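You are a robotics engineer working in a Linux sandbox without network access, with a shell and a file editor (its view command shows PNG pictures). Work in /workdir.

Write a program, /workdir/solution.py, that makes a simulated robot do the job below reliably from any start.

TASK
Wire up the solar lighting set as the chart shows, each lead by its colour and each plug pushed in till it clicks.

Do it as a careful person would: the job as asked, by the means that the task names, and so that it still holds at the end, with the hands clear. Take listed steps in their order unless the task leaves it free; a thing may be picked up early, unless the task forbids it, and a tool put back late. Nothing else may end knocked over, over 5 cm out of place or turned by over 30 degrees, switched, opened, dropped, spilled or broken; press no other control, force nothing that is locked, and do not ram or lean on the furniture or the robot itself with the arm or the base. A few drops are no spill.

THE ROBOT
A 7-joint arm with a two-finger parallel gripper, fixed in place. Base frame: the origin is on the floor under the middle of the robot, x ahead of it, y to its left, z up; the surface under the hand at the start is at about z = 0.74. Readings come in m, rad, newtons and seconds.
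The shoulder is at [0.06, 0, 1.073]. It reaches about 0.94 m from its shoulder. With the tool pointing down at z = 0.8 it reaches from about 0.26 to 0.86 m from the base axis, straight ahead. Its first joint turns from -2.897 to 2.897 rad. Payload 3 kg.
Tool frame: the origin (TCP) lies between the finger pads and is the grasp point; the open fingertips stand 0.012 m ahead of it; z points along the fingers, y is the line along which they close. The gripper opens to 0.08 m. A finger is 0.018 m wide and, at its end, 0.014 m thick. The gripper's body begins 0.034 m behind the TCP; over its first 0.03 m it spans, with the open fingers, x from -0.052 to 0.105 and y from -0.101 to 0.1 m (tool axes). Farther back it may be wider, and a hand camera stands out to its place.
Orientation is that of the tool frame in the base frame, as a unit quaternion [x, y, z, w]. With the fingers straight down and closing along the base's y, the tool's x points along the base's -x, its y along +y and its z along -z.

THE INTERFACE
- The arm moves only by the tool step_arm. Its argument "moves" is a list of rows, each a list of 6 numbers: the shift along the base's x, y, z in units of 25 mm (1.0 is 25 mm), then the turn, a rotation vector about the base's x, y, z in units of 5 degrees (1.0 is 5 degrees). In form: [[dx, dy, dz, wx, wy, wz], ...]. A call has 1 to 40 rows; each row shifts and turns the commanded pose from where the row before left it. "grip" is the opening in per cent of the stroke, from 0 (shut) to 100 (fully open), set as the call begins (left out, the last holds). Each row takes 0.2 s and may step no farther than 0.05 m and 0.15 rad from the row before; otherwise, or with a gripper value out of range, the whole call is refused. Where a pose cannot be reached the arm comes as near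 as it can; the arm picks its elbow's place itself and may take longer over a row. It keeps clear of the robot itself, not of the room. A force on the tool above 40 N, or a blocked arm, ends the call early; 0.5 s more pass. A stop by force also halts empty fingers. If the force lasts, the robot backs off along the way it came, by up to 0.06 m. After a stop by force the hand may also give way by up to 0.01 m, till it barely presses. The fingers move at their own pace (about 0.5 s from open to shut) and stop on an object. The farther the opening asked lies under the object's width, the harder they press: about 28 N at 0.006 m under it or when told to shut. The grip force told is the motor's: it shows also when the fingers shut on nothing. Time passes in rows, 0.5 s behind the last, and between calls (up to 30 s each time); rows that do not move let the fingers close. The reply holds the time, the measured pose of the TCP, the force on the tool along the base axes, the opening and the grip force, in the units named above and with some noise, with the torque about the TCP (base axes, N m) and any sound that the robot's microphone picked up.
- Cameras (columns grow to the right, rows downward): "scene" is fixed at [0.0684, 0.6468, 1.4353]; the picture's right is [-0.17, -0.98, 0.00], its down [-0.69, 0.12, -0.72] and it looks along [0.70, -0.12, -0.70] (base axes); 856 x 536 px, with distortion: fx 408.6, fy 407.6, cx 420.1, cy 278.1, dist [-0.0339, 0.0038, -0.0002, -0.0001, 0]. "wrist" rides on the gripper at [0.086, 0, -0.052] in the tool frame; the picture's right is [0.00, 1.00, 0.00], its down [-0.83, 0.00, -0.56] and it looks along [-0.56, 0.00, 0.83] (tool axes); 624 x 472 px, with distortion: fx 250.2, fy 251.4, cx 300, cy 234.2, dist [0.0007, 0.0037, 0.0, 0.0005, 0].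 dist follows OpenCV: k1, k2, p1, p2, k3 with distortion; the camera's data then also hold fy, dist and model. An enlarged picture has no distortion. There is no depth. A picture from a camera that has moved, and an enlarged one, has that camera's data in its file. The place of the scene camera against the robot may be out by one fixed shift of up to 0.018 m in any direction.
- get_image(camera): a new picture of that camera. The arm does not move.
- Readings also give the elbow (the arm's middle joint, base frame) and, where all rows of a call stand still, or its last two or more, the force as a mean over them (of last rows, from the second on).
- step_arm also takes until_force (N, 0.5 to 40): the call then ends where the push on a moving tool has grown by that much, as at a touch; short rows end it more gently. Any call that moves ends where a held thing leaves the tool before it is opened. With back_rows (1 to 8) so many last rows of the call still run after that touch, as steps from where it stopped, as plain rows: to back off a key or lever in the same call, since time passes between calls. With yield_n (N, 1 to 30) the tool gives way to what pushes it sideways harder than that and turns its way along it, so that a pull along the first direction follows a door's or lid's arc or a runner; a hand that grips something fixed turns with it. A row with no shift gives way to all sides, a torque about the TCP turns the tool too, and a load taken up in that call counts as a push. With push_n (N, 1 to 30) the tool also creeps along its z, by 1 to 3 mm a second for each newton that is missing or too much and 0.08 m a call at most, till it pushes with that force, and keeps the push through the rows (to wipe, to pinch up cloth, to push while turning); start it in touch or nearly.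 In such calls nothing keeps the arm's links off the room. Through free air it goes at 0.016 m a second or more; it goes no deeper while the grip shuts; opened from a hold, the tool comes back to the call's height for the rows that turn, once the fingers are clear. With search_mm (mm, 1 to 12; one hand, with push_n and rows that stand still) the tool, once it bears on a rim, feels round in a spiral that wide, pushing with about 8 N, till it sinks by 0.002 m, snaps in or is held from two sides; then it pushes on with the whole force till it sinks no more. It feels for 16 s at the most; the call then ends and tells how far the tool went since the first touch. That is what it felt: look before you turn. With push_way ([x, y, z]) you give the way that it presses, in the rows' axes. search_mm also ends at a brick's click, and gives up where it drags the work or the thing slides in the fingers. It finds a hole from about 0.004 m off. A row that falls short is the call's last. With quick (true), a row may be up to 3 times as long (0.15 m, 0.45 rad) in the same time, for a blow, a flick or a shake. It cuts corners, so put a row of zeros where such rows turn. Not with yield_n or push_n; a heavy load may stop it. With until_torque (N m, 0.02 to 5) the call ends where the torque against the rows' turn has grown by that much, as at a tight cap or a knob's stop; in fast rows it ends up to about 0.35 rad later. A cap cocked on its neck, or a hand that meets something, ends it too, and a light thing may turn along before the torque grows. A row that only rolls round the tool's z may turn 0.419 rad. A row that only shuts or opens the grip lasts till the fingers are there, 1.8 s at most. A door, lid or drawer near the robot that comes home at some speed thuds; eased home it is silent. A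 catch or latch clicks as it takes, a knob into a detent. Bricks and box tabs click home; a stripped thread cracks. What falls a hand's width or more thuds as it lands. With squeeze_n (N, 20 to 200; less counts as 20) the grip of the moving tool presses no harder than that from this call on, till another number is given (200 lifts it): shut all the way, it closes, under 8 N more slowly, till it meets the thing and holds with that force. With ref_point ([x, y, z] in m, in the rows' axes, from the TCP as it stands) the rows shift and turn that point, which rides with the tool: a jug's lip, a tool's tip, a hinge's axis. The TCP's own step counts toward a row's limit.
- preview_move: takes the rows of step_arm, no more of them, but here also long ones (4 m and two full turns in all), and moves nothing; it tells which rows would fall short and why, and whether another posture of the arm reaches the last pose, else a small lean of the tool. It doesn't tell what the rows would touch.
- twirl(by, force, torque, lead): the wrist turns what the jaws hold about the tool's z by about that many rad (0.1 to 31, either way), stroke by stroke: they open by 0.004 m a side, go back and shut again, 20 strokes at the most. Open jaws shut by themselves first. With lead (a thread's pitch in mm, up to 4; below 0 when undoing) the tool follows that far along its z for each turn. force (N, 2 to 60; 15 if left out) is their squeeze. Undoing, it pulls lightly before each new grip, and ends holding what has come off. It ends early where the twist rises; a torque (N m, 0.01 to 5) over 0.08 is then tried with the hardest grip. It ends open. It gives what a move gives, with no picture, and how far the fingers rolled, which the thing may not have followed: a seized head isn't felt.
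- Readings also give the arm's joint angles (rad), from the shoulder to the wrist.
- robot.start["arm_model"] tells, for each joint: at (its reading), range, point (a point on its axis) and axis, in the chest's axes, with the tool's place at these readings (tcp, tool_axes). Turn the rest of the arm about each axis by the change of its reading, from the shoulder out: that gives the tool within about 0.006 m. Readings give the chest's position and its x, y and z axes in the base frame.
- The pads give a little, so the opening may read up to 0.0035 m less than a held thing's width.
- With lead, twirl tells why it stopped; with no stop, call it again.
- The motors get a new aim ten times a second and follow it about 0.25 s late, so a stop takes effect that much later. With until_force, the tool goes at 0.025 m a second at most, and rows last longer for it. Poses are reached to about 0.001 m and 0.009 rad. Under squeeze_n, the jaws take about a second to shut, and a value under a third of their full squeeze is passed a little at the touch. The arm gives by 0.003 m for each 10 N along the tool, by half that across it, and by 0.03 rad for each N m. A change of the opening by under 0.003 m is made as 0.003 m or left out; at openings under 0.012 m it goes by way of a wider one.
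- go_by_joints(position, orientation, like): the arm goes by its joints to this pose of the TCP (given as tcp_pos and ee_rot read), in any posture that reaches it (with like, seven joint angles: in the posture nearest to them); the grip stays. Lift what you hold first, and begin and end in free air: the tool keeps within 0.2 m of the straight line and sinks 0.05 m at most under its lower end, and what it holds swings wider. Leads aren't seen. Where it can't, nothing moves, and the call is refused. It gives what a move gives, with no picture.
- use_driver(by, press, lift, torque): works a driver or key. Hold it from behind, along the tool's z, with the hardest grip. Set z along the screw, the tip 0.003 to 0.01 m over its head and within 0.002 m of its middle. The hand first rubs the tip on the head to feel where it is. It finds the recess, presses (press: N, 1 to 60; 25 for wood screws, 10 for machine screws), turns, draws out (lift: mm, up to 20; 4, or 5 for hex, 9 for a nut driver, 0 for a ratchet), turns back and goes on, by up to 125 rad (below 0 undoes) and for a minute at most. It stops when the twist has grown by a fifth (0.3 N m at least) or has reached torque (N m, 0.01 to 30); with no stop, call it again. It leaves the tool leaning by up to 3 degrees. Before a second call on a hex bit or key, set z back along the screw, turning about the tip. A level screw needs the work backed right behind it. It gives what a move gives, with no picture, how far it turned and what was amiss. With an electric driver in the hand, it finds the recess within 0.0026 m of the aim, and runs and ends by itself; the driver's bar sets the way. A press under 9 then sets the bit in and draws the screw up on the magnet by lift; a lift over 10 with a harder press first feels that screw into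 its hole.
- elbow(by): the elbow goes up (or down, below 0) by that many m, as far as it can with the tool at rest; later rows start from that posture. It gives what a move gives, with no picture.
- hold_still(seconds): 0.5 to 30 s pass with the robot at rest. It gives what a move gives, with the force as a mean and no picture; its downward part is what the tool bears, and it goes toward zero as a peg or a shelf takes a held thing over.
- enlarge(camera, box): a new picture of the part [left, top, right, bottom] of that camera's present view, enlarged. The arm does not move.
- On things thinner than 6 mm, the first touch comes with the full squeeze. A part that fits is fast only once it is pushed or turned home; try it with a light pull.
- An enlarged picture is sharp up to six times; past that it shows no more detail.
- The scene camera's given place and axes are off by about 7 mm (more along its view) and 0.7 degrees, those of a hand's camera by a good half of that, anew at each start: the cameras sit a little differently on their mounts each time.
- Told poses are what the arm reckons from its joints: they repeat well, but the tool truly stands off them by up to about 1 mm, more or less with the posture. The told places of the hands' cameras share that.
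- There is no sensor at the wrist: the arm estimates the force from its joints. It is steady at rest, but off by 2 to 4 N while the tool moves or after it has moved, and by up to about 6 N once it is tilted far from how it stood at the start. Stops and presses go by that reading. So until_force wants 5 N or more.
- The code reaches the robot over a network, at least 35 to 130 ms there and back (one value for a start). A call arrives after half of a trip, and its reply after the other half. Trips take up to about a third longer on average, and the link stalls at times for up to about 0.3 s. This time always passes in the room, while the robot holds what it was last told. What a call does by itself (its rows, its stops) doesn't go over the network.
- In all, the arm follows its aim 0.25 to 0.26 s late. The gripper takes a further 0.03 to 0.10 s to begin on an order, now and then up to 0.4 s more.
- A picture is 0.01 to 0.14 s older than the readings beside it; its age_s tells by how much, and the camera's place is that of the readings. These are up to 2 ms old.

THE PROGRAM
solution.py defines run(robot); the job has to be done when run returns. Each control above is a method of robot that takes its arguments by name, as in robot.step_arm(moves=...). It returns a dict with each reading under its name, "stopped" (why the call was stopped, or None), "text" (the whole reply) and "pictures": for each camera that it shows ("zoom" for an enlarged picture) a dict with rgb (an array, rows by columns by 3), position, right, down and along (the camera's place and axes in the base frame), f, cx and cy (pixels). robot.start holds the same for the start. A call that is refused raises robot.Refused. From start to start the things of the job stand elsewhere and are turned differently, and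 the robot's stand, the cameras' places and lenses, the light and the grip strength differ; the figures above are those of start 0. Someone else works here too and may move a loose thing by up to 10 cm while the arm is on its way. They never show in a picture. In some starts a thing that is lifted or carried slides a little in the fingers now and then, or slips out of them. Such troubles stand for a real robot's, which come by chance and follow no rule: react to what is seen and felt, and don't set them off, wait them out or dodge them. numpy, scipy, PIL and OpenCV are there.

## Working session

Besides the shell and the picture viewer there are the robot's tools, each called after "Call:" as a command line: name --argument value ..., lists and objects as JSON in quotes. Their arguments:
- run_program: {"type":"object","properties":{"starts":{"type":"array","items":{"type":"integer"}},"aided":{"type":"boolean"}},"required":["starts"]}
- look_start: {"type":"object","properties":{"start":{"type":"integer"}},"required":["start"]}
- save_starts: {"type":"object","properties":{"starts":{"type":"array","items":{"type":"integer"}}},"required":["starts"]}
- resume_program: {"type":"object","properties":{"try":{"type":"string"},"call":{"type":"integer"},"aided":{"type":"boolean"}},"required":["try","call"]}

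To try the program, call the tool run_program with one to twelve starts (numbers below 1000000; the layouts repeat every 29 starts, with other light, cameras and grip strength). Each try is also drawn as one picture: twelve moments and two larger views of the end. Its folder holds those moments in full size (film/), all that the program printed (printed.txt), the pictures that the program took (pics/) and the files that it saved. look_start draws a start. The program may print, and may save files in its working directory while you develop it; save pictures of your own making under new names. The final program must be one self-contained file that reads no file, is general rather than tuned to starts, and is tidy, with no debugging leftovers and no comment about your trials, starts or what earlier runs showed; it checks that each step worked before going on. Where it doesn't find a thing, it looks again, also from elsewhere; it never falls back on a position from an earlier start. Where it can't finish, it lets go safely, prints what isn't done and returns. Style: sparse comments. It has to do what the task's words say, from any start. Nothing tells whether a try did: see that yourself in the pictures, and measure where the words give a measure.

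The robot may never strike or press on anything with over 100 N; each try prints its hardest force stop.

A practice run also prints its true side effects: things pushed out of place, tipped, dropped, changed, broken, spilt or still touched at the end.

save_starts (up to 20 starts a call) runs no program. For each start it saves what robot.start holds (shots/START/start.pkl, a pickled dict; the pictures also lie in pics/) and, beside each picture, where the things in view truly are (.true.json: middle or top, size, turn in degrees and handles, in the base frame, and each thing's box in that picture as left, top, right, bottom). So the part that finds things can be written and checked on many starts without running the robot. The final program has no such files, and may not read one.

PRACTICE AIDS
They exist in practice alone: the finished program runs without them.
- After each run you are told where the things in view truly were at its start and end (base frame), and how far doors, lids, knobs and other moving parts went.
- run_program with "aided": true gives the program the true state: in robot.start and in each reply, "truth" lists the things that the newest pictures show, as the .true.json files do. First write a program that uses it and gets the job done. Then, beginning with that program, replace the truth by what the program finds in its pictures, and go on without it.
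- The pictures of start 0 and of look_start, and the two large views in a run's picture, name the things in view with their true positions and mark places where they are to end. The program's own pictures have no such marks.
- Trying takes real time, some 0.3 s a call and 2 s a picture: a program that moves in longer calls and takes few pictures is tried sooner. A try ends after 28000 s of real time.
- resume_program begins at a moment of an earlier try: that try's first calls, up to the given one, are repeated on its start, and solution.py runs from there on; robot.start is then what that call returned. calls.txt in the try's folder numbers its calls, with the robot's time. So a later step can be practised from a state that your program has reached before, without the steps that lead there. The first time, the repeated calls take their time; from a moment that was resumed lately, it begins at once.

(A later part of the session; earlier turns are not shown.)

```bash
cd /workdir && cat src/e_room.py src/f_job.py
```

```text
# The grasp leans so that the hand clears the devices ahead and its camera clears the table behind.
GRASP_TILT = np.radians(31.5)
GRASP_BACK = 0.024
GRASP_RISE = 0.0093
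OPENING = 0.021
CARRY_HEIGHT = TABLE + 0.075

# Low and high corners, in the tool frame, of the fingers, the palm and the boxes on either side of it.
HAND = np.array([[[-0.009, -0.026, -0.034], [0.009, 0.026, 0.012]],
                 [[-0.032, -0.103, -0.160], [0.032, 0.103, -0.034]],
                 [[-0.053, -0.050, -0.160], [0.000, 0.050, -0.044]],
                 [[0.000, -0.050, -0.110], [0.105, 0.050, -0.050]]])


def lowest(tilt):
    """The height of the TCP with the fingertips just off the table."""
    return TABLE + 0.0006 + 0.012 * np.cos(tilt) + 0.009 * abs(np.sin(tilt))


def cable_beads(cable):
    return np.c_[cable, np.full(len(cable), CABLE_RADIUS)]


def finger_room(grasp, beads):
    """How far the open fingers stay from the beads when they come straight down to the grasp."""
    yaw, tilt = grasp[3], max(grasp[4], 1e-3)
    offsets, radius = beads[:, :3] - grasp[:3], beads[:, 3]
    top = beads[:, 2] + radius - TABLE
    ahead = offsets @ heading(yaw) - 0.012 * np.sin(tilt) + 0.009 * np.cos(tilt)
    outside = np.max([np.abs(offsets @ heading(yaw + np.pi / 2)) - OPENING / 2 - 0.014,
                      ahead - np.minimum(top / np.tan(tilt), 0.018 * np.cos(tilt)),
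                      -ahead - top * np.tan(tilt)], axis=0)
    return (outside - radius).min(initial=1.0)


class Room:
    """What is in the hand's way, and what to do next."""

    def __init__(self, board, wires, seated, plugs):
        self.board, self.wires, self.seated, self.plugs = board, wires, seated, plugs
        self.loose = [plug for plug in plugs if plug.socket is None]
        profile = ([(0.0, height) for height in np.arange(0.0, 0.115, 0.01)]
                   + [(-back, 0.11 + back) for back in np.arange(0.015, 0.15, 0.015)])
        self.solid = np.array([board.at(gap, side, height) for gap, height in profile
                               for side in np.arange(-board.length / 2, board.length / 2, 0.01)]
                              + [board.sockets[socket] - gap * board.ahead + rise * UP for socket in seated
                                 for gap in (0.01, 0.02, 0.03, 0.04) for rise in (0.007, -0.005, -0.017, -0.029)])

    def hand_room(self, goal):
        """How far the hand stays from the devices and the seated plugs."""
        local = ((self.solid - goal[:3]) @ tool_axes(*goal[3:]))[:, None]
        return np.maximum(HAND[:, 0] - local, local - HAND[:, 1]).max(2).min()

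    def kept_off(self, goal):
        while self.hand_room(goal) < 0.008:
            goal = shifted(goal, -0.005 * self.board.ahead)
        return goal

    def beads(self, plug, skipped=slice(0, 25)):
        """All plugs and cables but this plug and a stretch of its cable."""
        cables = [other.cable for other in self.plugs[::2] if other not in (plug, plug.mate)]
        cables.append(np.delete(plug.cable, skipped, axis=0))
        return np.vstack([other.beads() for other in self.plugs if other is not plug] + list(map(cable_beads, cables)))

    def grasp(self, plug):
        tilt = min(GRASP_TILT + plug.pitch, np.radians(33))
        place = plug.at(GRASP_BACK) + GRASP_RISE * np.cross(plug.axis, plug.left)
        place[2] = max(place[2], lowest(tilt))
        return pose(place, self.board.yaw + wrap(plug.yaw - self.board.yaw), tilt)

    def leeway(self, plug, shift=np.zeros(3), beads=None):
        grasp = shifted(self.grasp(plug), shift)
        return min(finger_room(grasp, self.beads(plug) if beads is None else beads), self.hand_room(grasp) - 0.004)

    def wire(self, plug):
        """The chart's pair of sockets for this plug's lead."""
        wires = [wire[1:] for wire in self.wires if wire[0] == plug.colour]
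        if plug.mate.socket is not None:
            return next(wire for wire in wires if plug.mate.socket in wire)
        spare = [wire for wire in wires if not set(wire) & set(self.seated)]
        middles = [self.board.side(end.front + end.mate.front) for end in self.plugs[::2]
                   if end.colour == plug.colour and end.socket is None and end.mate.socket is None]
        middle = self.board.side(plug.front + plug.mate.front)
        if len(middles) == len(spare):
            return sorted(spare)[sum(other > middle for other in middles)]
        return min(spare, key=lambda wire: abs(self.board.side(self.board.sockets[list(wire)].sum(0)) - middle), default=None)

    def socket(self, plug):
        wire = self.wire(plug)
        if plug.mate.socket is not None:
            return sum(wire) - plug.mate.socket
        return wire[0] if self.board.side(plug.front) > self.board.side(plug.mate.front) else wire[1]

    def covered_by(self, plug):
        """How many loose plugs would lie under this plug's lead once it is wired."""
        first, second = self.board.sockets[list(self.wire(plug))] - (PLUG_BODY + PLUG_BOOT) * self.board.ahead
        angles = np.linspace(0, np.pi, int(CABLE_LENGTH / CABLE_STEP))
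        depth = 0.155 - 0.17 * np.linalg.norm(first - second)
        across = np.sign(np.cos(angles)) * np.abs(np.cos(angles)) ** 0.6
        loop = ((first + second) / 2 + np.multiply.outer(across, (first - second) / 2)
                - np.multiply.outer(depth * np.sin(angles), self.board.ahead))
        loop[:, 2] = cable_heights(len(loop), True, True)
        return sum(finger_room(self.grasp(other), cable_beads(loop)) < 0.002
                   for other in self.loose if other not in (plug, plug.mate))

    def choices(self, missed):
        """(plug, whether it can be taken as it lies), best first; missed lists places where that failed."""
        ranked = []
        for plug in self.loose:
            if self.wire(plug) is None:
                continue
            leeway = self.leeway(plug)
            failures = sum(np.linalg.norm(plug.front - place) < 0.008 for place in missed)
            ready = leeway > -0.001 and plug.doubt < Plan.NO_LINK and failures < 2
            cost = (0.5 * ramp(leeway, 0.005, -0.001) + 0.5 * failures) if ready else 4.0
            if plug.mate.socket is None:
                travel = self.board.sockets[list(self.wire(plug))].sum(0) - plug.front - plug.mate.front
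                trailing = (plug.mate.front - plug.front) @ self.board.left * np.sign(travel @ self.board.left) > 0
                cost += 4.5 + self.covered_by(plug) + trailing * min(1.2, 4 * abs(travel @ self.board.left))
            ranked.append((cost, plug, ready))
        return [choice[1:] for choice in sorted(ranked, key=lambda choice: choice[0])]

    def pulls(self, plug, missed):
        """(grasp on the cable, shift) that would draw the plug into the open, best first."""
        board, beads, ranked = self.board, self.beads(plug, slice(0, 60)), []
        shifts = [length * heading(yaw) for length in (0.04, 0.07, 0.10, 0.14) for yaw in np.arange(0, 6.2, np.pi / 8)]
        leeways = [min(self.leeway(plug, shift, beads), 0.015) for shift in shifts]
        for step in range(6, 72, 5):
            place = plug.cable[step]
            if place[2] > TABLE + 0.01:
                break
            yaw = wrap(np.arctan2(*(plug.cable[step - 3] - plug.cable[step + 3])[1::-1]) - board.yaw)
            yaw = board.yaw + (yaw if abs(yaw) < 1.7 else wrap(yaw + np.pi))
            grasp = pose(np.r_[place[:2], lowest(0.1)], yaw, 0.1)
            room = min(finger_room(grasp, self.beads(plug, slice(max(step - 12, 0), step + 12))), self.hand_room(grasp) - 0.004)
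            away = (place - plug.front)[:2] / np.linalg.norm((place - plug.front)[:2])
            options = []
            for shift, leeway in zip(shifts, leeways):
                goal = place + shift
                taut = plug.mate.socket is not None and (np.linalg.norm(goal - plug.cable[-1])
                                                         > CABLE_LENGTH - step * CABLE_STEP - 0.04)
                if (shift[:2] @ away > min(0.8, step / 25) * np.linalg.norm(shift) and not taut and board.gap(goal) < 0.4
                        and abs(board.side(goal)) < 0.5 and self.hand_room(shifted(grasp, shift)) > 0.008):
                    options.append((np.linalg.norm(shift) - 15 * leeway, shift))
            if options and room > -0.006:
                cost, shift = min(options, key=lambda option: option[0])
                failures = sum(np.linalg.norm(place - spot) < 0.01 for spot in missed)
                ranked.append((cost + step * CABLE_STEP + 25 * max(0.0, 0.004 - room) + 0.3 * failures, grasp, shift))
        return [pull[1:] for pull in sorted(ranked, key=lambda pull: pull[0])]


class Job:
    def __init__(self, robot):
        self.arm = Arm(robot)
        self.camera = Camera(self.arm)
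        self.board, self.wires, self.room, self.held = None, None, None, None
        self.seated, self.missed = {}, []

    def station(self, gap=0.30, side=0.0):
        tilt = np.radians(-12)
        return pose(self.board.at(gap, side, 0.45) - tool_axes(self.board.yaw, tilt) @ CAMERA_AT, self.board.yaw, tilt)

    def find_board(self):
        for yaw in (0.0, 0.6, -0.6, 1.2, -1.2):
            self.arm.move(pose(0.42 * heading(yaw) + 1.15 * UP, yaw, 0.1), grip=100)
            for _ in range(4):
                view = self.camera.look()
                earlier, self.board = self.board, spot_board(view)
                if self.board is None:
                    break
                if earlier and np.linalg.norm(earlier.middle - self.board.middle) < 0.03:
                    self.camera.cloth = cloth_colour(view.rgb)
                    return
                self.arm.move(self.station())
        raise GiveUp("the board with the devices was not found")

    def read_wires(self):
        board = self.board
        for distance, turn, elevation, half in ((0.42, 0.0, 0.21, 0.26), (0.38, 0.0, 0.35, 0.24),
                                                (0.42, 0.15, 0.3, 0.3), (0.42, -0.15, 0.3, 0.3)):
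            self.arm.move(camera_pose(board.at(-0.21, 0, 0.21), distance, board.yaw + turn, elevation))
            self.wires = read_chart(self.camera.look([board.at(-0.21, side, height) for side in (-half, half)
                                                      for height in (0.06, 0.27)]))
            if self.wires:
                return
        raise GiveUp("the chart could not be read")

    def locate_sockets(self):
        board, sightings = self.board, []
        for stops in (np.linspace(0.365, -0.365, 5), np.linspace(-0.42, 0.42, 6), np.linspace(0.4, -0.4, 7)):
            for number, share in enumerate(stops):
                target, sign = board.at(0, share * board.length, SOCKET_HEIGHT), (-1) ** number
                for distance, turn, elevation, roll in ((0.21, 0.3, 0.4, 0.35), (0.26, -0.3, 0.8, -0.35))[::sign]:
                    self.arm.move(camera_pose(target, distance, board.yaw + sign * turn, elevation, roll))
                    view = self.camera.look([target - 0.11 * board.left, target + 0.11 * board.left])
                    sightings += [(view, point) for point in spot_sockets(view, board)]
            fit = fit_sockets(sightings, board, self.camera.mount)
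            if fit:
                self.board, self.camera.mount = fit
                return
        raise GiveUp("the ten sockets were not found")

    def home(self, socket):
        return Plug(self.seated[socket], self.board.sockets[socket], self.board.yaw, socket=socket)

    def survey(self):
        """Makes out all leads, looking from elsewhere if one is unclear."""
        board, best = self.board, None
        for gap, side in ((0.30, 0.0), (0.27, 0.17), (0.27, -0.17), (0.38, 0.0)):
            self.arm.move(self.station(gap, side), grip=100)
            plan = Plan([self.camera.look([board.at(near, edge) for near in (-0.04, gap + 0.14)
                                           for edge in (-0.02 * sign, 0.56 * sign)]) for sign in (-1, 1)],
                        board, self.camera.cloth)
            held = [socket for socket in self.seated if plan.shows(self.home(socket))]
            plugs = []
            for colour in COLOURS:
                plugs += plan.leads(colour, [wire[1:] for wire in self.wires if wire[0] == colour],
                                    [self.home(socket) for socket in held if self.seated[socket] == colour])
            merit = sum(1.0 if plug.doubt < Plan.NO_LINK else 0.5 for plug in plugs)
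            if best is None or merit > best[0]:
                best = merit, plugs, held
            if merit == SOCKETS:
                break
        _, plugs, held = best
        self.seated = {socket: self.seated[socket] for socket in held}
        self.room = Room(board, self.wires, self.seated, plugs)

    def inspect(self, plug):
        """The plug's exact pose from two close views; None if it isn't where it was seen."""
        middle, views = plug.at(PLUG_BODY / 2), []
        above = np.sin(1.08) * UP - np.cos(1.08) * self.board.ahead
        for swing in (0.32, -0.32):
            way = Rotation.from_rotvec(swing * plug.axis).apply(above)
            turn = np.clip(wrap(np.arctan2(-way[1], -way[0]) - self.board.yaw), -0.7, 0.7)
            self.arm.move(self.room.kept_off(camera_pose(middle, 0.24, self.board.yaw + turn, np.arcsin(way[2]))))
            views.append(self.camera.look(plug.patch([-0.02, 0.06], [-0.04, 0.04])))
        fitted, quality = fit_plug(plug, views, self.camera.cloth, [0.004, 0.004, 0.003, 0.15, 0.1])
        resting = PLUG_RADIUS + PLUG_BODY / 2 * abs(np.sin(fitted.pitch))
        if fitted.at(PLUG_BODY / 2)[2] < TABLE + resting + 0.0015:
            fitted.front[2] += TABLE + resting - fitted.at(PLUG_BODY / 2)[2]
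        return fitted if quality > 0.55 else None

    def close_on(self, grasp):
        """Comes down to the grasp and shuts the fingers; False if the way was blocked."""
        arm = self.arm
        if not arm.move(shifted(grasp, 0.13 * UP), shifted(grasp, 0.045 * UP), grip=OPENING / 0.0008):
            return False
        arm.step(grasp, speed=0.008, until_force=12)
        if not arm.near(grasp, 0.003, 0.05):
            return False
        arm.grip(0.0)
        return True

    def holding(self):
        return 0.0095 < self.arm.width < 0.0135

    def pick(self, plug):
        arm = self.arm
        if not (self.close_on(self.room.grasp(plug)) and self.holding()):
            return False
        self.held = (plug.colour, arm.axes.T @ (plug.front - arm.tcp) * [1, 0, 1], arm.now[4] - plug.pitch)
        return True

    def in_hand(self):
        colour, front, tilt = self.held
        return Plug(colour, self.arm.tcp + self.arm.axes @ front, self.arm.now[3], self.arm.now[4] - tilt)

    def before(self, socket, gap):
        """The pose that has the held plug in line with the socket, its body that far from the face."""
        _, front, tilt = self.held
        tilt = max(tilt, np.radians(30))
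        place = self.board.sockets[socket] - gap * self.board.ahead
        return pose(place - tool_axes(self.board.yaw, tilt) @ front, self.board.yaw, tilt)

    def carry(self, socket):
        start, end = self.arm.aim.copy(), self.before(socket, 0.045)
        start[2] = end[2] = CARRY_HEIGHT
        path = [self.room.kept_off(start + share * (end - start)) for share in np.linspace(0, 1, 7)]
        return self.arm.move(*path, self.before(socket, 0.022), speed=0.02) and self.holding()

    def insert(self, socket):
        arm = self.arm
        plug = self.in_hand()
        view = self.camera.look(plug.patch([0.0, PLUG_BODY], [-0.01, 0.01]))
        fit_plug(plug, [view], self.camera.cloth, [0.002, 0.0005, 0.003, 0.01, 0.03])
        arm.step(self.before(socket, 0.012))
        arm.sounds = ""
        arm.step(self.before(socket, -0.007), speed=0.003, until_force=22)
        if "snap" not in arm.sounds:
            arm.step(self.before(socket, 0.012))
            arm.step(arm.aim, push_n=22, push_way=self.board.ahead.tolist(), search_mm=5)
            arm.aim = arm.now.copy()
        if "snap" not in arm.sounds:
            arm.step(self.before(socket, 0.03), speed=0.01)
            return False
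        arm.step(shifted(arm.aim, (arm.tcp - arm.aim[:3]) @ self.board.ahead * self.board.ahead))
        self.seated[socket] = plug.colour
        return True

    def let_go(self):
        arm = self.arm
        arm.grip(OPENING + 0.004)
        self.held = None
        clear = shifted(arm.aim, -0.04 * arm.axes[:, 2] if self.board.gap(arm.tcp) < 0.04 else 0.04 * UP)
        arm.move(clear, self.room.kept_off(shifted(clear, 0.09 * UP - 0.03 * self.board.ahead)))

    def put_down(self):
        spot = self.room.kept_off(shifted(self.arm.aim, -0.03 * self.board.ahead))
        low = spot.copy()
        low[2] = lowest(low[4]) + 0.003
        self.arm.step(spot, self.room.kept_off(low), speed=0.015, until_force=12)

    def plug_in(self, plug):
        socket = self.room.socket(plug)
        seen = self.inspect(plug)
        if seen is None:
            self.missed.append(plug.front)
            return
        if not self.pick(seen):
            self.missed.append(plug.front)
        elif not (self.carry(socket) and self.insert(socket)) and self.holding():
            self.put_down()
        self.let_go()

    def draw_out(self, grasp, shift):
        """Takes a lead by its cable and draws it along the table."""
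        arm = self.arm
        self.missed.append(np.r_[grasp[:2], TABLE + CABLE_RADIUS])
        if self.close_on(grasp) and 0.001 < arm.width < 0.007:
            lifted = shifted(arm.aim, 0.014 * UP)
            arm.step(lifted, shifted(lifted, shift), shifted(grasp, shift + 0.004 * UP), speed=0.012)
        self.let_go()

    def act(self):
        """Does the best next step; False if there is none."""
        for plug, ready in self.room.choices(self.missed):
            grasp = self.room.grasp(plug)
            if ready and self.arm.reaches(shifted(grasp, 0.13 * UP), grasp):
                self.plug_in(plug)
                return True
            for grasp, shift in self.room.pulls(plug, self.missed)[:4]:
                if self.arm.reaches(shifted(grasp, 0.13 * UP), grasp, shifted(grasp, shift)):
                    self.draw_out(grasp, shift)
                    return True
        return False

    def wire_up(self):
        if self.board is None:
            self.find_board()
            self.read_wires()
            self.locate_sockets()
        for _ in range(24):
            self.survey()
            if len(self.seated) == SOCKETS or not self.act():
                return


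def run(robot):
    job = Job(robot)
    try:
        job.wire_up()
    except GiveUp as reason:
        print("Not done:", reason)
```

```bash
cd /workdir && cat shim.py build.sh mkres.py lg.sh sv.py jl.py dv.py; ls; ls runs 2>/dev/null | head; nproc; free -g
```

```text
import pickle, time
np.set_printoptions(linewidth=200, suppress=True, precision=4)
LOG = []; TRUTH = [None]; NCALL = [0]
class Spy:
    def __init__(s, r): s.r = r; s.start = r.start; s.Refused = r.Refused; s.t = 0
    def __getattr__(s, n):
        f = getattr(s.r, n)
        def g(**k):
            o = f(**k); NCALL[0] += 1
            if o.get('truth'): TRUTH[0] = o['truth']
            if 't' in o: s.t = o['t']
            if n != 'preview_move' and 'tcp_pos' in o:
                LOG.append(('call', NCALL[0], n, {a: b for a, b in o.items() if a not in ('pictures', 'truth')}))
                if o.get('stopped') or o.get('heard') or 'out of reach' in o['text']:
                    print('   #%d %s stopped=%s heard=%s F=%s w=%.4f %s' % (NCALL[0], n, str(o.get('stopped'))[:70], o.get('heard'), o['ft_force'], o['gripper_width'], 'REACH' if 'out of reach' in o['text'] else ''))
            return o
        return g
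def patch(owner, name, after):
    f = owner[name] if isinstance(owner, dict) else getattr(owner, name)
    def g(*a, **k):
        o = f(*a, **k); after(o, *a, **k); return o
    owner.__setitem__(name, g) if isinstance(owner, dict) else setattr(owner, name, g)
JOB = [None]
def show(p):
    if p is None: return 'None'
    b = JOB[0].board
    return '%s[g%.1f s%.1f z%.1f y%.1f p%.1f]' % (p.colour[0].upper(), b.gap(p.front) * 1e3, b.side(p.front) * 1e3, (p.front[2] - TABLE) * 1e3, np.degrees(wrap(p.yaw - b.yaw)), np.degrees(p.pitch))
def plain(p): return (p.colour, p.front, p.yaw, p.pitch, p.socket)
def truth_of(p):
    t = TRUTH[0]
    if not t: return ''
    t = t['things'] if isinstance(t, dict) else t
    c = p.at(.0155); ts = [x for x in t if x['name'] == p.colour + ' plug']
    if not ts: return ''
    x = min(ts, key=lambda x: np.linalg.norm(np.array(x['centre']) - c)); d = c - np.array(x['centre'])
    return 'err(fwd %.1f lat %.1f z %.1f yaw %.1f) tilt %s' % (d @ p.axis * 1e3, d @ p.left * 1e3, d[2] * 1e3, np.degrees(wrap(p.yaw - np.radians(x['yaw'] + 90))), x.get('tilt'))
def a_look(v, cam, points=None):
    v.call = NCALL[0]; LOG.append(('view', v.call, {k: x for k, x in v.__dict__.items() if k != 'rgb'}, TRUTH[0]))
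patch(Camera, 'look', a_look)
def a_fit(o, plug, views, cloth, spread, **k):
    LOG.append(('fit', [v.call for v in views], plain(plug), plain(o[0]), o[1], spread))
    print('  fit #%s %s -> %s q=%.2f %s' % (views[-1].call, show(plug), show(o[0]), o[1], truth_of(o[0])))
patch(globals(), 'fit_plug', a_fit)
def a_survey(o, job, *a, **k):
    ps = job.room.plugs
    LOG.append(('survey', NCALL[0], dict(job.seated), [plain(p) for p in ps], [p.cable for p in ps], [p.doubt for p in ps]))
    print('survey #%d t=%.0f seated=%s n=%d %s' % (NCALL[0], job.arm.robot.t, ''.join(map(str, sorted(job.seated))), len(ps), ' '.join('HIDDEN ' + show(p) for p in ps if p.doubt >= Plan.NO_LINK)))
patch(Job, 'survey', a_survey)
def a_sock(o, job):
    LOG.append(('board', dict(job.board.__dict__), job.camera.mount, job.camera.cloth, job.wires))
    print('board', job.board.middle, '%.2f' % np.degrees(job.board.yaw), 'mount', job.camera.mount * 1e3, 'cloth', job.camera.cloth, '#', NCALL[0])
patch(Job, 'locate_sockets', a_sock)
patch(Job, 'pick', lambda o, job, *a, **k: print('  pick #%d' % NCALL[0], o, 'w=%.4f' % job.arm.width))
patch(Job, 'insert', lambda o, job, socket, *a, **k: print('  insert #%d' % NCALL[0], socket, o, show(job.in_hand()) if job.held else None, job.arm.force))
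patch(Job, 'carry', lambda o, job, *a, **k: o or print('  CARRY FAILED #%d w=%.4f' % (NCALL[0], job.arm.width), job.arm.now - job.arm.aim))
patch(Job, 'close_on', lambda o, job, g: o or print('  BLOCKED #%d' % NCALL[0], job.arm.now - g, job.arm.reply['joint angles']))
patch(Job, 'draw_out', lambda o, job, g, s: print('  DRAW #%d g%.0f s%.0f y%.0f by g%.0f s%.0f' % (NCALL[0], job.board.gap(g[:3]) * 1e3, job.board.side(g[:3]) * 1e3, np.degrees(g[3] - job.board.yaw), -s @ job.board.ahead * 1e3, s @ job.board.left * 1e3)))
patch(Arm, 'reaches', lambda o, *a: o or print('  UNREACHABLE #%d' % NCALL[0]))
patch(Job, '__init__', lambda o, job, robot: JOB.__setitem__(0, job))
_run = run
def run(robot):
    t = time.time()
    try: _run(Spy(robot))
    finally:
        pickle.dump(LOG, open('log.pkl', 'wb'))
        print(' ' * 3000); print('END seated', sorted(JOB[0].seated), 'calls', NCALL[0], 'real %.0f' % (time.time() - t))
#!/bin/bash
cd /workdir; cat src/[a-y]_*.py > final.py
if [ "$1" = final ]; then cp final.py solution.py; else cat final.py shim.py $1 > solution.py; fi
python3 -m py_compile solution.py && wc -l solution.py
# usage: mkres.py run call [experiment.py] : build solution.py that resumes with the state logged in that run
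import sys,subprocess
from dv import *
R=Run(sys.argv[1]); call=int(sys.argv[2])
sv=[e for e in R.surveys if e[1]>=call]
seated=(sv[0] if sv else R.surveys[-1])[2]
pj=json.load(open(R.dir+'/pics/000_wrist.json'))
s='''
def resumed(robot):
    r=Spy(robot); r.start=dict(robot.start); NCALL[0]=%d
    r.start['pictures']={'wrist':dict(f=%r,cx=%r,cy=%r,rgb=np.zeros((472,624,3)))}
    job=Job(r)
    job.board=Board(np.array(%r),%r,%r); job.board.sockets=np.array(%r)
    job.camera.mount=np.array(%r); job.camera.cloth=np.array(%r); job.wires=%r; job.seated=%r
    LOG.append(('board', dict(job.board.__dict__), job.camera.mount, job.camera.cloth, job.wires))
    return job
def run(robot):
    t=time.time(); job=resumed(robot)
    try: experiment(job)
    except GiveUp as e: print('GiveUp',e)
    finally:
        pickle.dump(LOG, open('log.pkl', 'wb')); print('END seated', sorted(job.seated), 'calls', NCALL[0], 'real %%.0f' %% (time.time() - t))
def experiment(job): job.wire_up()
'''%(call,pj['f'],pj['cx'],pj['cy'],R.board.middle.tolist(),float(R.board.yaw),float(R.board.length),R.board.sockets.tolist(),R.mount.tolist(),R.cloth.tolist(),R.wires,seated)
if len(sys.argv)>3: s+=open(sys.argv[3]).read()
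open('tmp/res.py','w').write(s); subprocess.run(['./build.sh','tmp/res.py'])
#!/bin/bash
# compact log
grep -v '^ *$' runs/$1/printed.txt | sed -e 's/stopped in row [0-9]*: the force on the tool changed by as much as was aske/TOUCH/' -e 's/step_arm //' -e 's/stopped=None //' -e 's/heard=None //' -e 's/  fit \(#[0-9]*\) [A-Z]\[[^]]*\] ->/ fit \1/' | grep -v -e 'heard=snap' -e 'pick #[0-9]* True' | cut -c1-170
# sv.py run idx... : survey plans
import sys
from dv import *
R=Run(sys.argv[1]); idx=[int(a) for a in sys.argv[2:]] or range(len(R.surveys))
ims=[]
for i in idx:
    e=R.surveys[i]; im=draw_plan(R.plan(e[1]),survey_plugs(e)); cv2.putText(im,'%d #%d'%(i,e[1]),(10,385),0,1,(255,255,255),2); ims.append(im)
mont(ims,3 if len(ims)>6 else 2,'tmp/b.png',.55 if len(ims)>6 else .75)
import sys
from dv import *
R=Run(sys.argv[1]); a,b=int(sys.argv[2]),int(sys.argv[3])
for e in R.calls:
    if a<=e[1]<=b:
        r=e[3]; ax=Rotation.from_quat(r['ee_rot']).as_matrix(); y,ro,p=Rotation.from_matrix(ax*[-1,1,-1]).as_euler('ZXY'); t=np.array(r['tcp_pos'])
        print(e[1],e[2][:5],'g%.1f s%.1f z%.1f'%(R.board.gap(t)*1e3,R.board.side(t)*1e3,(t[2]-TABLE)*1e3),'y%.1f t%.1f r%.1f'%tuple(np.degrees([wrap(y-R.board.yaw),-p,ro])),np.round(r['joint angles'],2),'F',r['ft_force'],'w%.1f'%(r['gripper_width']*1e3),r.get('heard') or '', 'STOP' if r['stopped'] else '','REACH' if 'out of reach' in r['text'] else '')
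import pickle,glob,numpy as np,cv2
from mont import mont
np.set_printoptions(linewidth=200,suppress=True,precision=4)
for _f in sorted(glob.glob('src/[a-y]_*.py')): exec(compile(open(_f).read(),_f,'exec'))
def mk(d):
    v=View.__new__(View); v.__dict__.update(d); return v
def views(run):
    o=pickle.load(open(glob.glob('runs/%s*/views.pkl'%run)[0],'rb'))
    return {k:(mk(d) if isinstance(d,dict) else d) for k,d in o.items()}
def up(v): return np.ascontiguousarray(v.rgb[::-1,::-1,::-1])
import os,json
class Run:
    def __init__(s,name):
        s.dir=sorted(glob.glob('runs/%s'%name))[-1]
        s.log=pickle.load(open(s.dir+'/log.pkl','rb'))
        s.vs=[e for e in s.log if e[0]=='view']
        fs=sorted(glob.glob(s.dir+'/pics/*.png'),key=lambda f:int(os.path.basename(f).split('_')[0]))
        fs=[f for f in fs if not os.path.basename(f).startswith('000')]
        s.files=dict(zip([e[1] for e in s.vs],fs)); assert len(fs)==len(s.vs),(len(fs),len(s.vs))
        b=[e for e in s.log if e[0]=='board']
        if b:
            s.board=Board.__new__(Board); s.board.__dict__.update(b[0][1]); s.mount,s.cloth,s.wires=b[0][2:5]
        s.calls=[e for e in s.log if e[0]=='call']
        s.surveys=[e for e in s.log if e[0]=='survey']; s.fits=[e for e in s.log if e[0]=='fit']
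    def view(s,call):
        e=[e for e in s.vs if e[1]==call][0]
        v=mk(e[2]); v.rgb=cv2.imread(s.files[call])[...,::-1].copy(); v.truth=e[3]; return v
    def plan(s,call):
        return Plan([s.view(call-1),s.view(call)],s.board,s.cloth)
def draw_plan(P,plugs):
    s=P.layers
    im=(s['yellow'][...,None]*[0,255,255]+s['red'][...,None]*[0,0,255]+s['white'][...,None]*[255,200,200]).clip(0,255).astype(np.uint8)//3*2
    px=lambda p:np.round(((P.flatten(p)-P.origin)@P.frame.T/P.PIXEL)[...,::-1]).astype(np.int32)
    for p in plugs:
        cv2.arrowedLine(im,tuple(px(p.at(.028))),tuple(px(p.front)),(0,255,0),1,tipLength=.3)
        if p.cable is not None: cv2.polylines(im,[px(p.cable)],False,(255,0,0),1)
    return np.ascontiguousarray(im[:400,::-1][:,160:1160])
def draw_fit(v,p,crop=None):
    im=v.rgb.copy()
    pl,n,sc=outline(p,v)
    for q in v.project(body_points(p,pl,PLUG_RADIUS)): cv2.circle(im,tuple(np.round(q*8).astype(int)),8,(0,255,255),-1,cv2.LINE_AA,3)
    if crop:
        c=np.round(v.project(p.at(.014))).astype(int); x=int(np.clip(c[0]-crop,0,624-2*crop)); y=int(np.clip(c[1]-crop,0,472-2*crop))
        im=im[y:y+2*crop,x:x+2*crop]
    return np.ascontiguousarray(im[::-1,::-1,::-1])

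def survey_plugs(e):
    ps=[Plug(*p) for p in e[3]]
    for k,p in enumerate(ps): p.cable=e[4][k]; p.doubt=e[5][k]; p.mate=ps[k^1]
    return ps
__pycache__
build.sh
cam.py
dv.py
e1.py
e2.py
e3.py
e4.py
e5.py
e6.py
e7.py
final.py
jl.py
lg.sh
lib0.py
mkres.py
mont.py
pics
ring.py
runs
shim.py
shots
solution.py
src
start0
sv.py
t1.py
t2.py
t3.py
t4.py
t5.py
t6.py
tmp
x1.py
002_start1
004_start0
005_start0
006_start0
007_start0
008_start0
009_start0
010_start0
010_start16
010_start26
2
               total        used        free      shared  buff/cache   available
Mem:               3           0           3           0           0           3
Swap:              0           0           0
```

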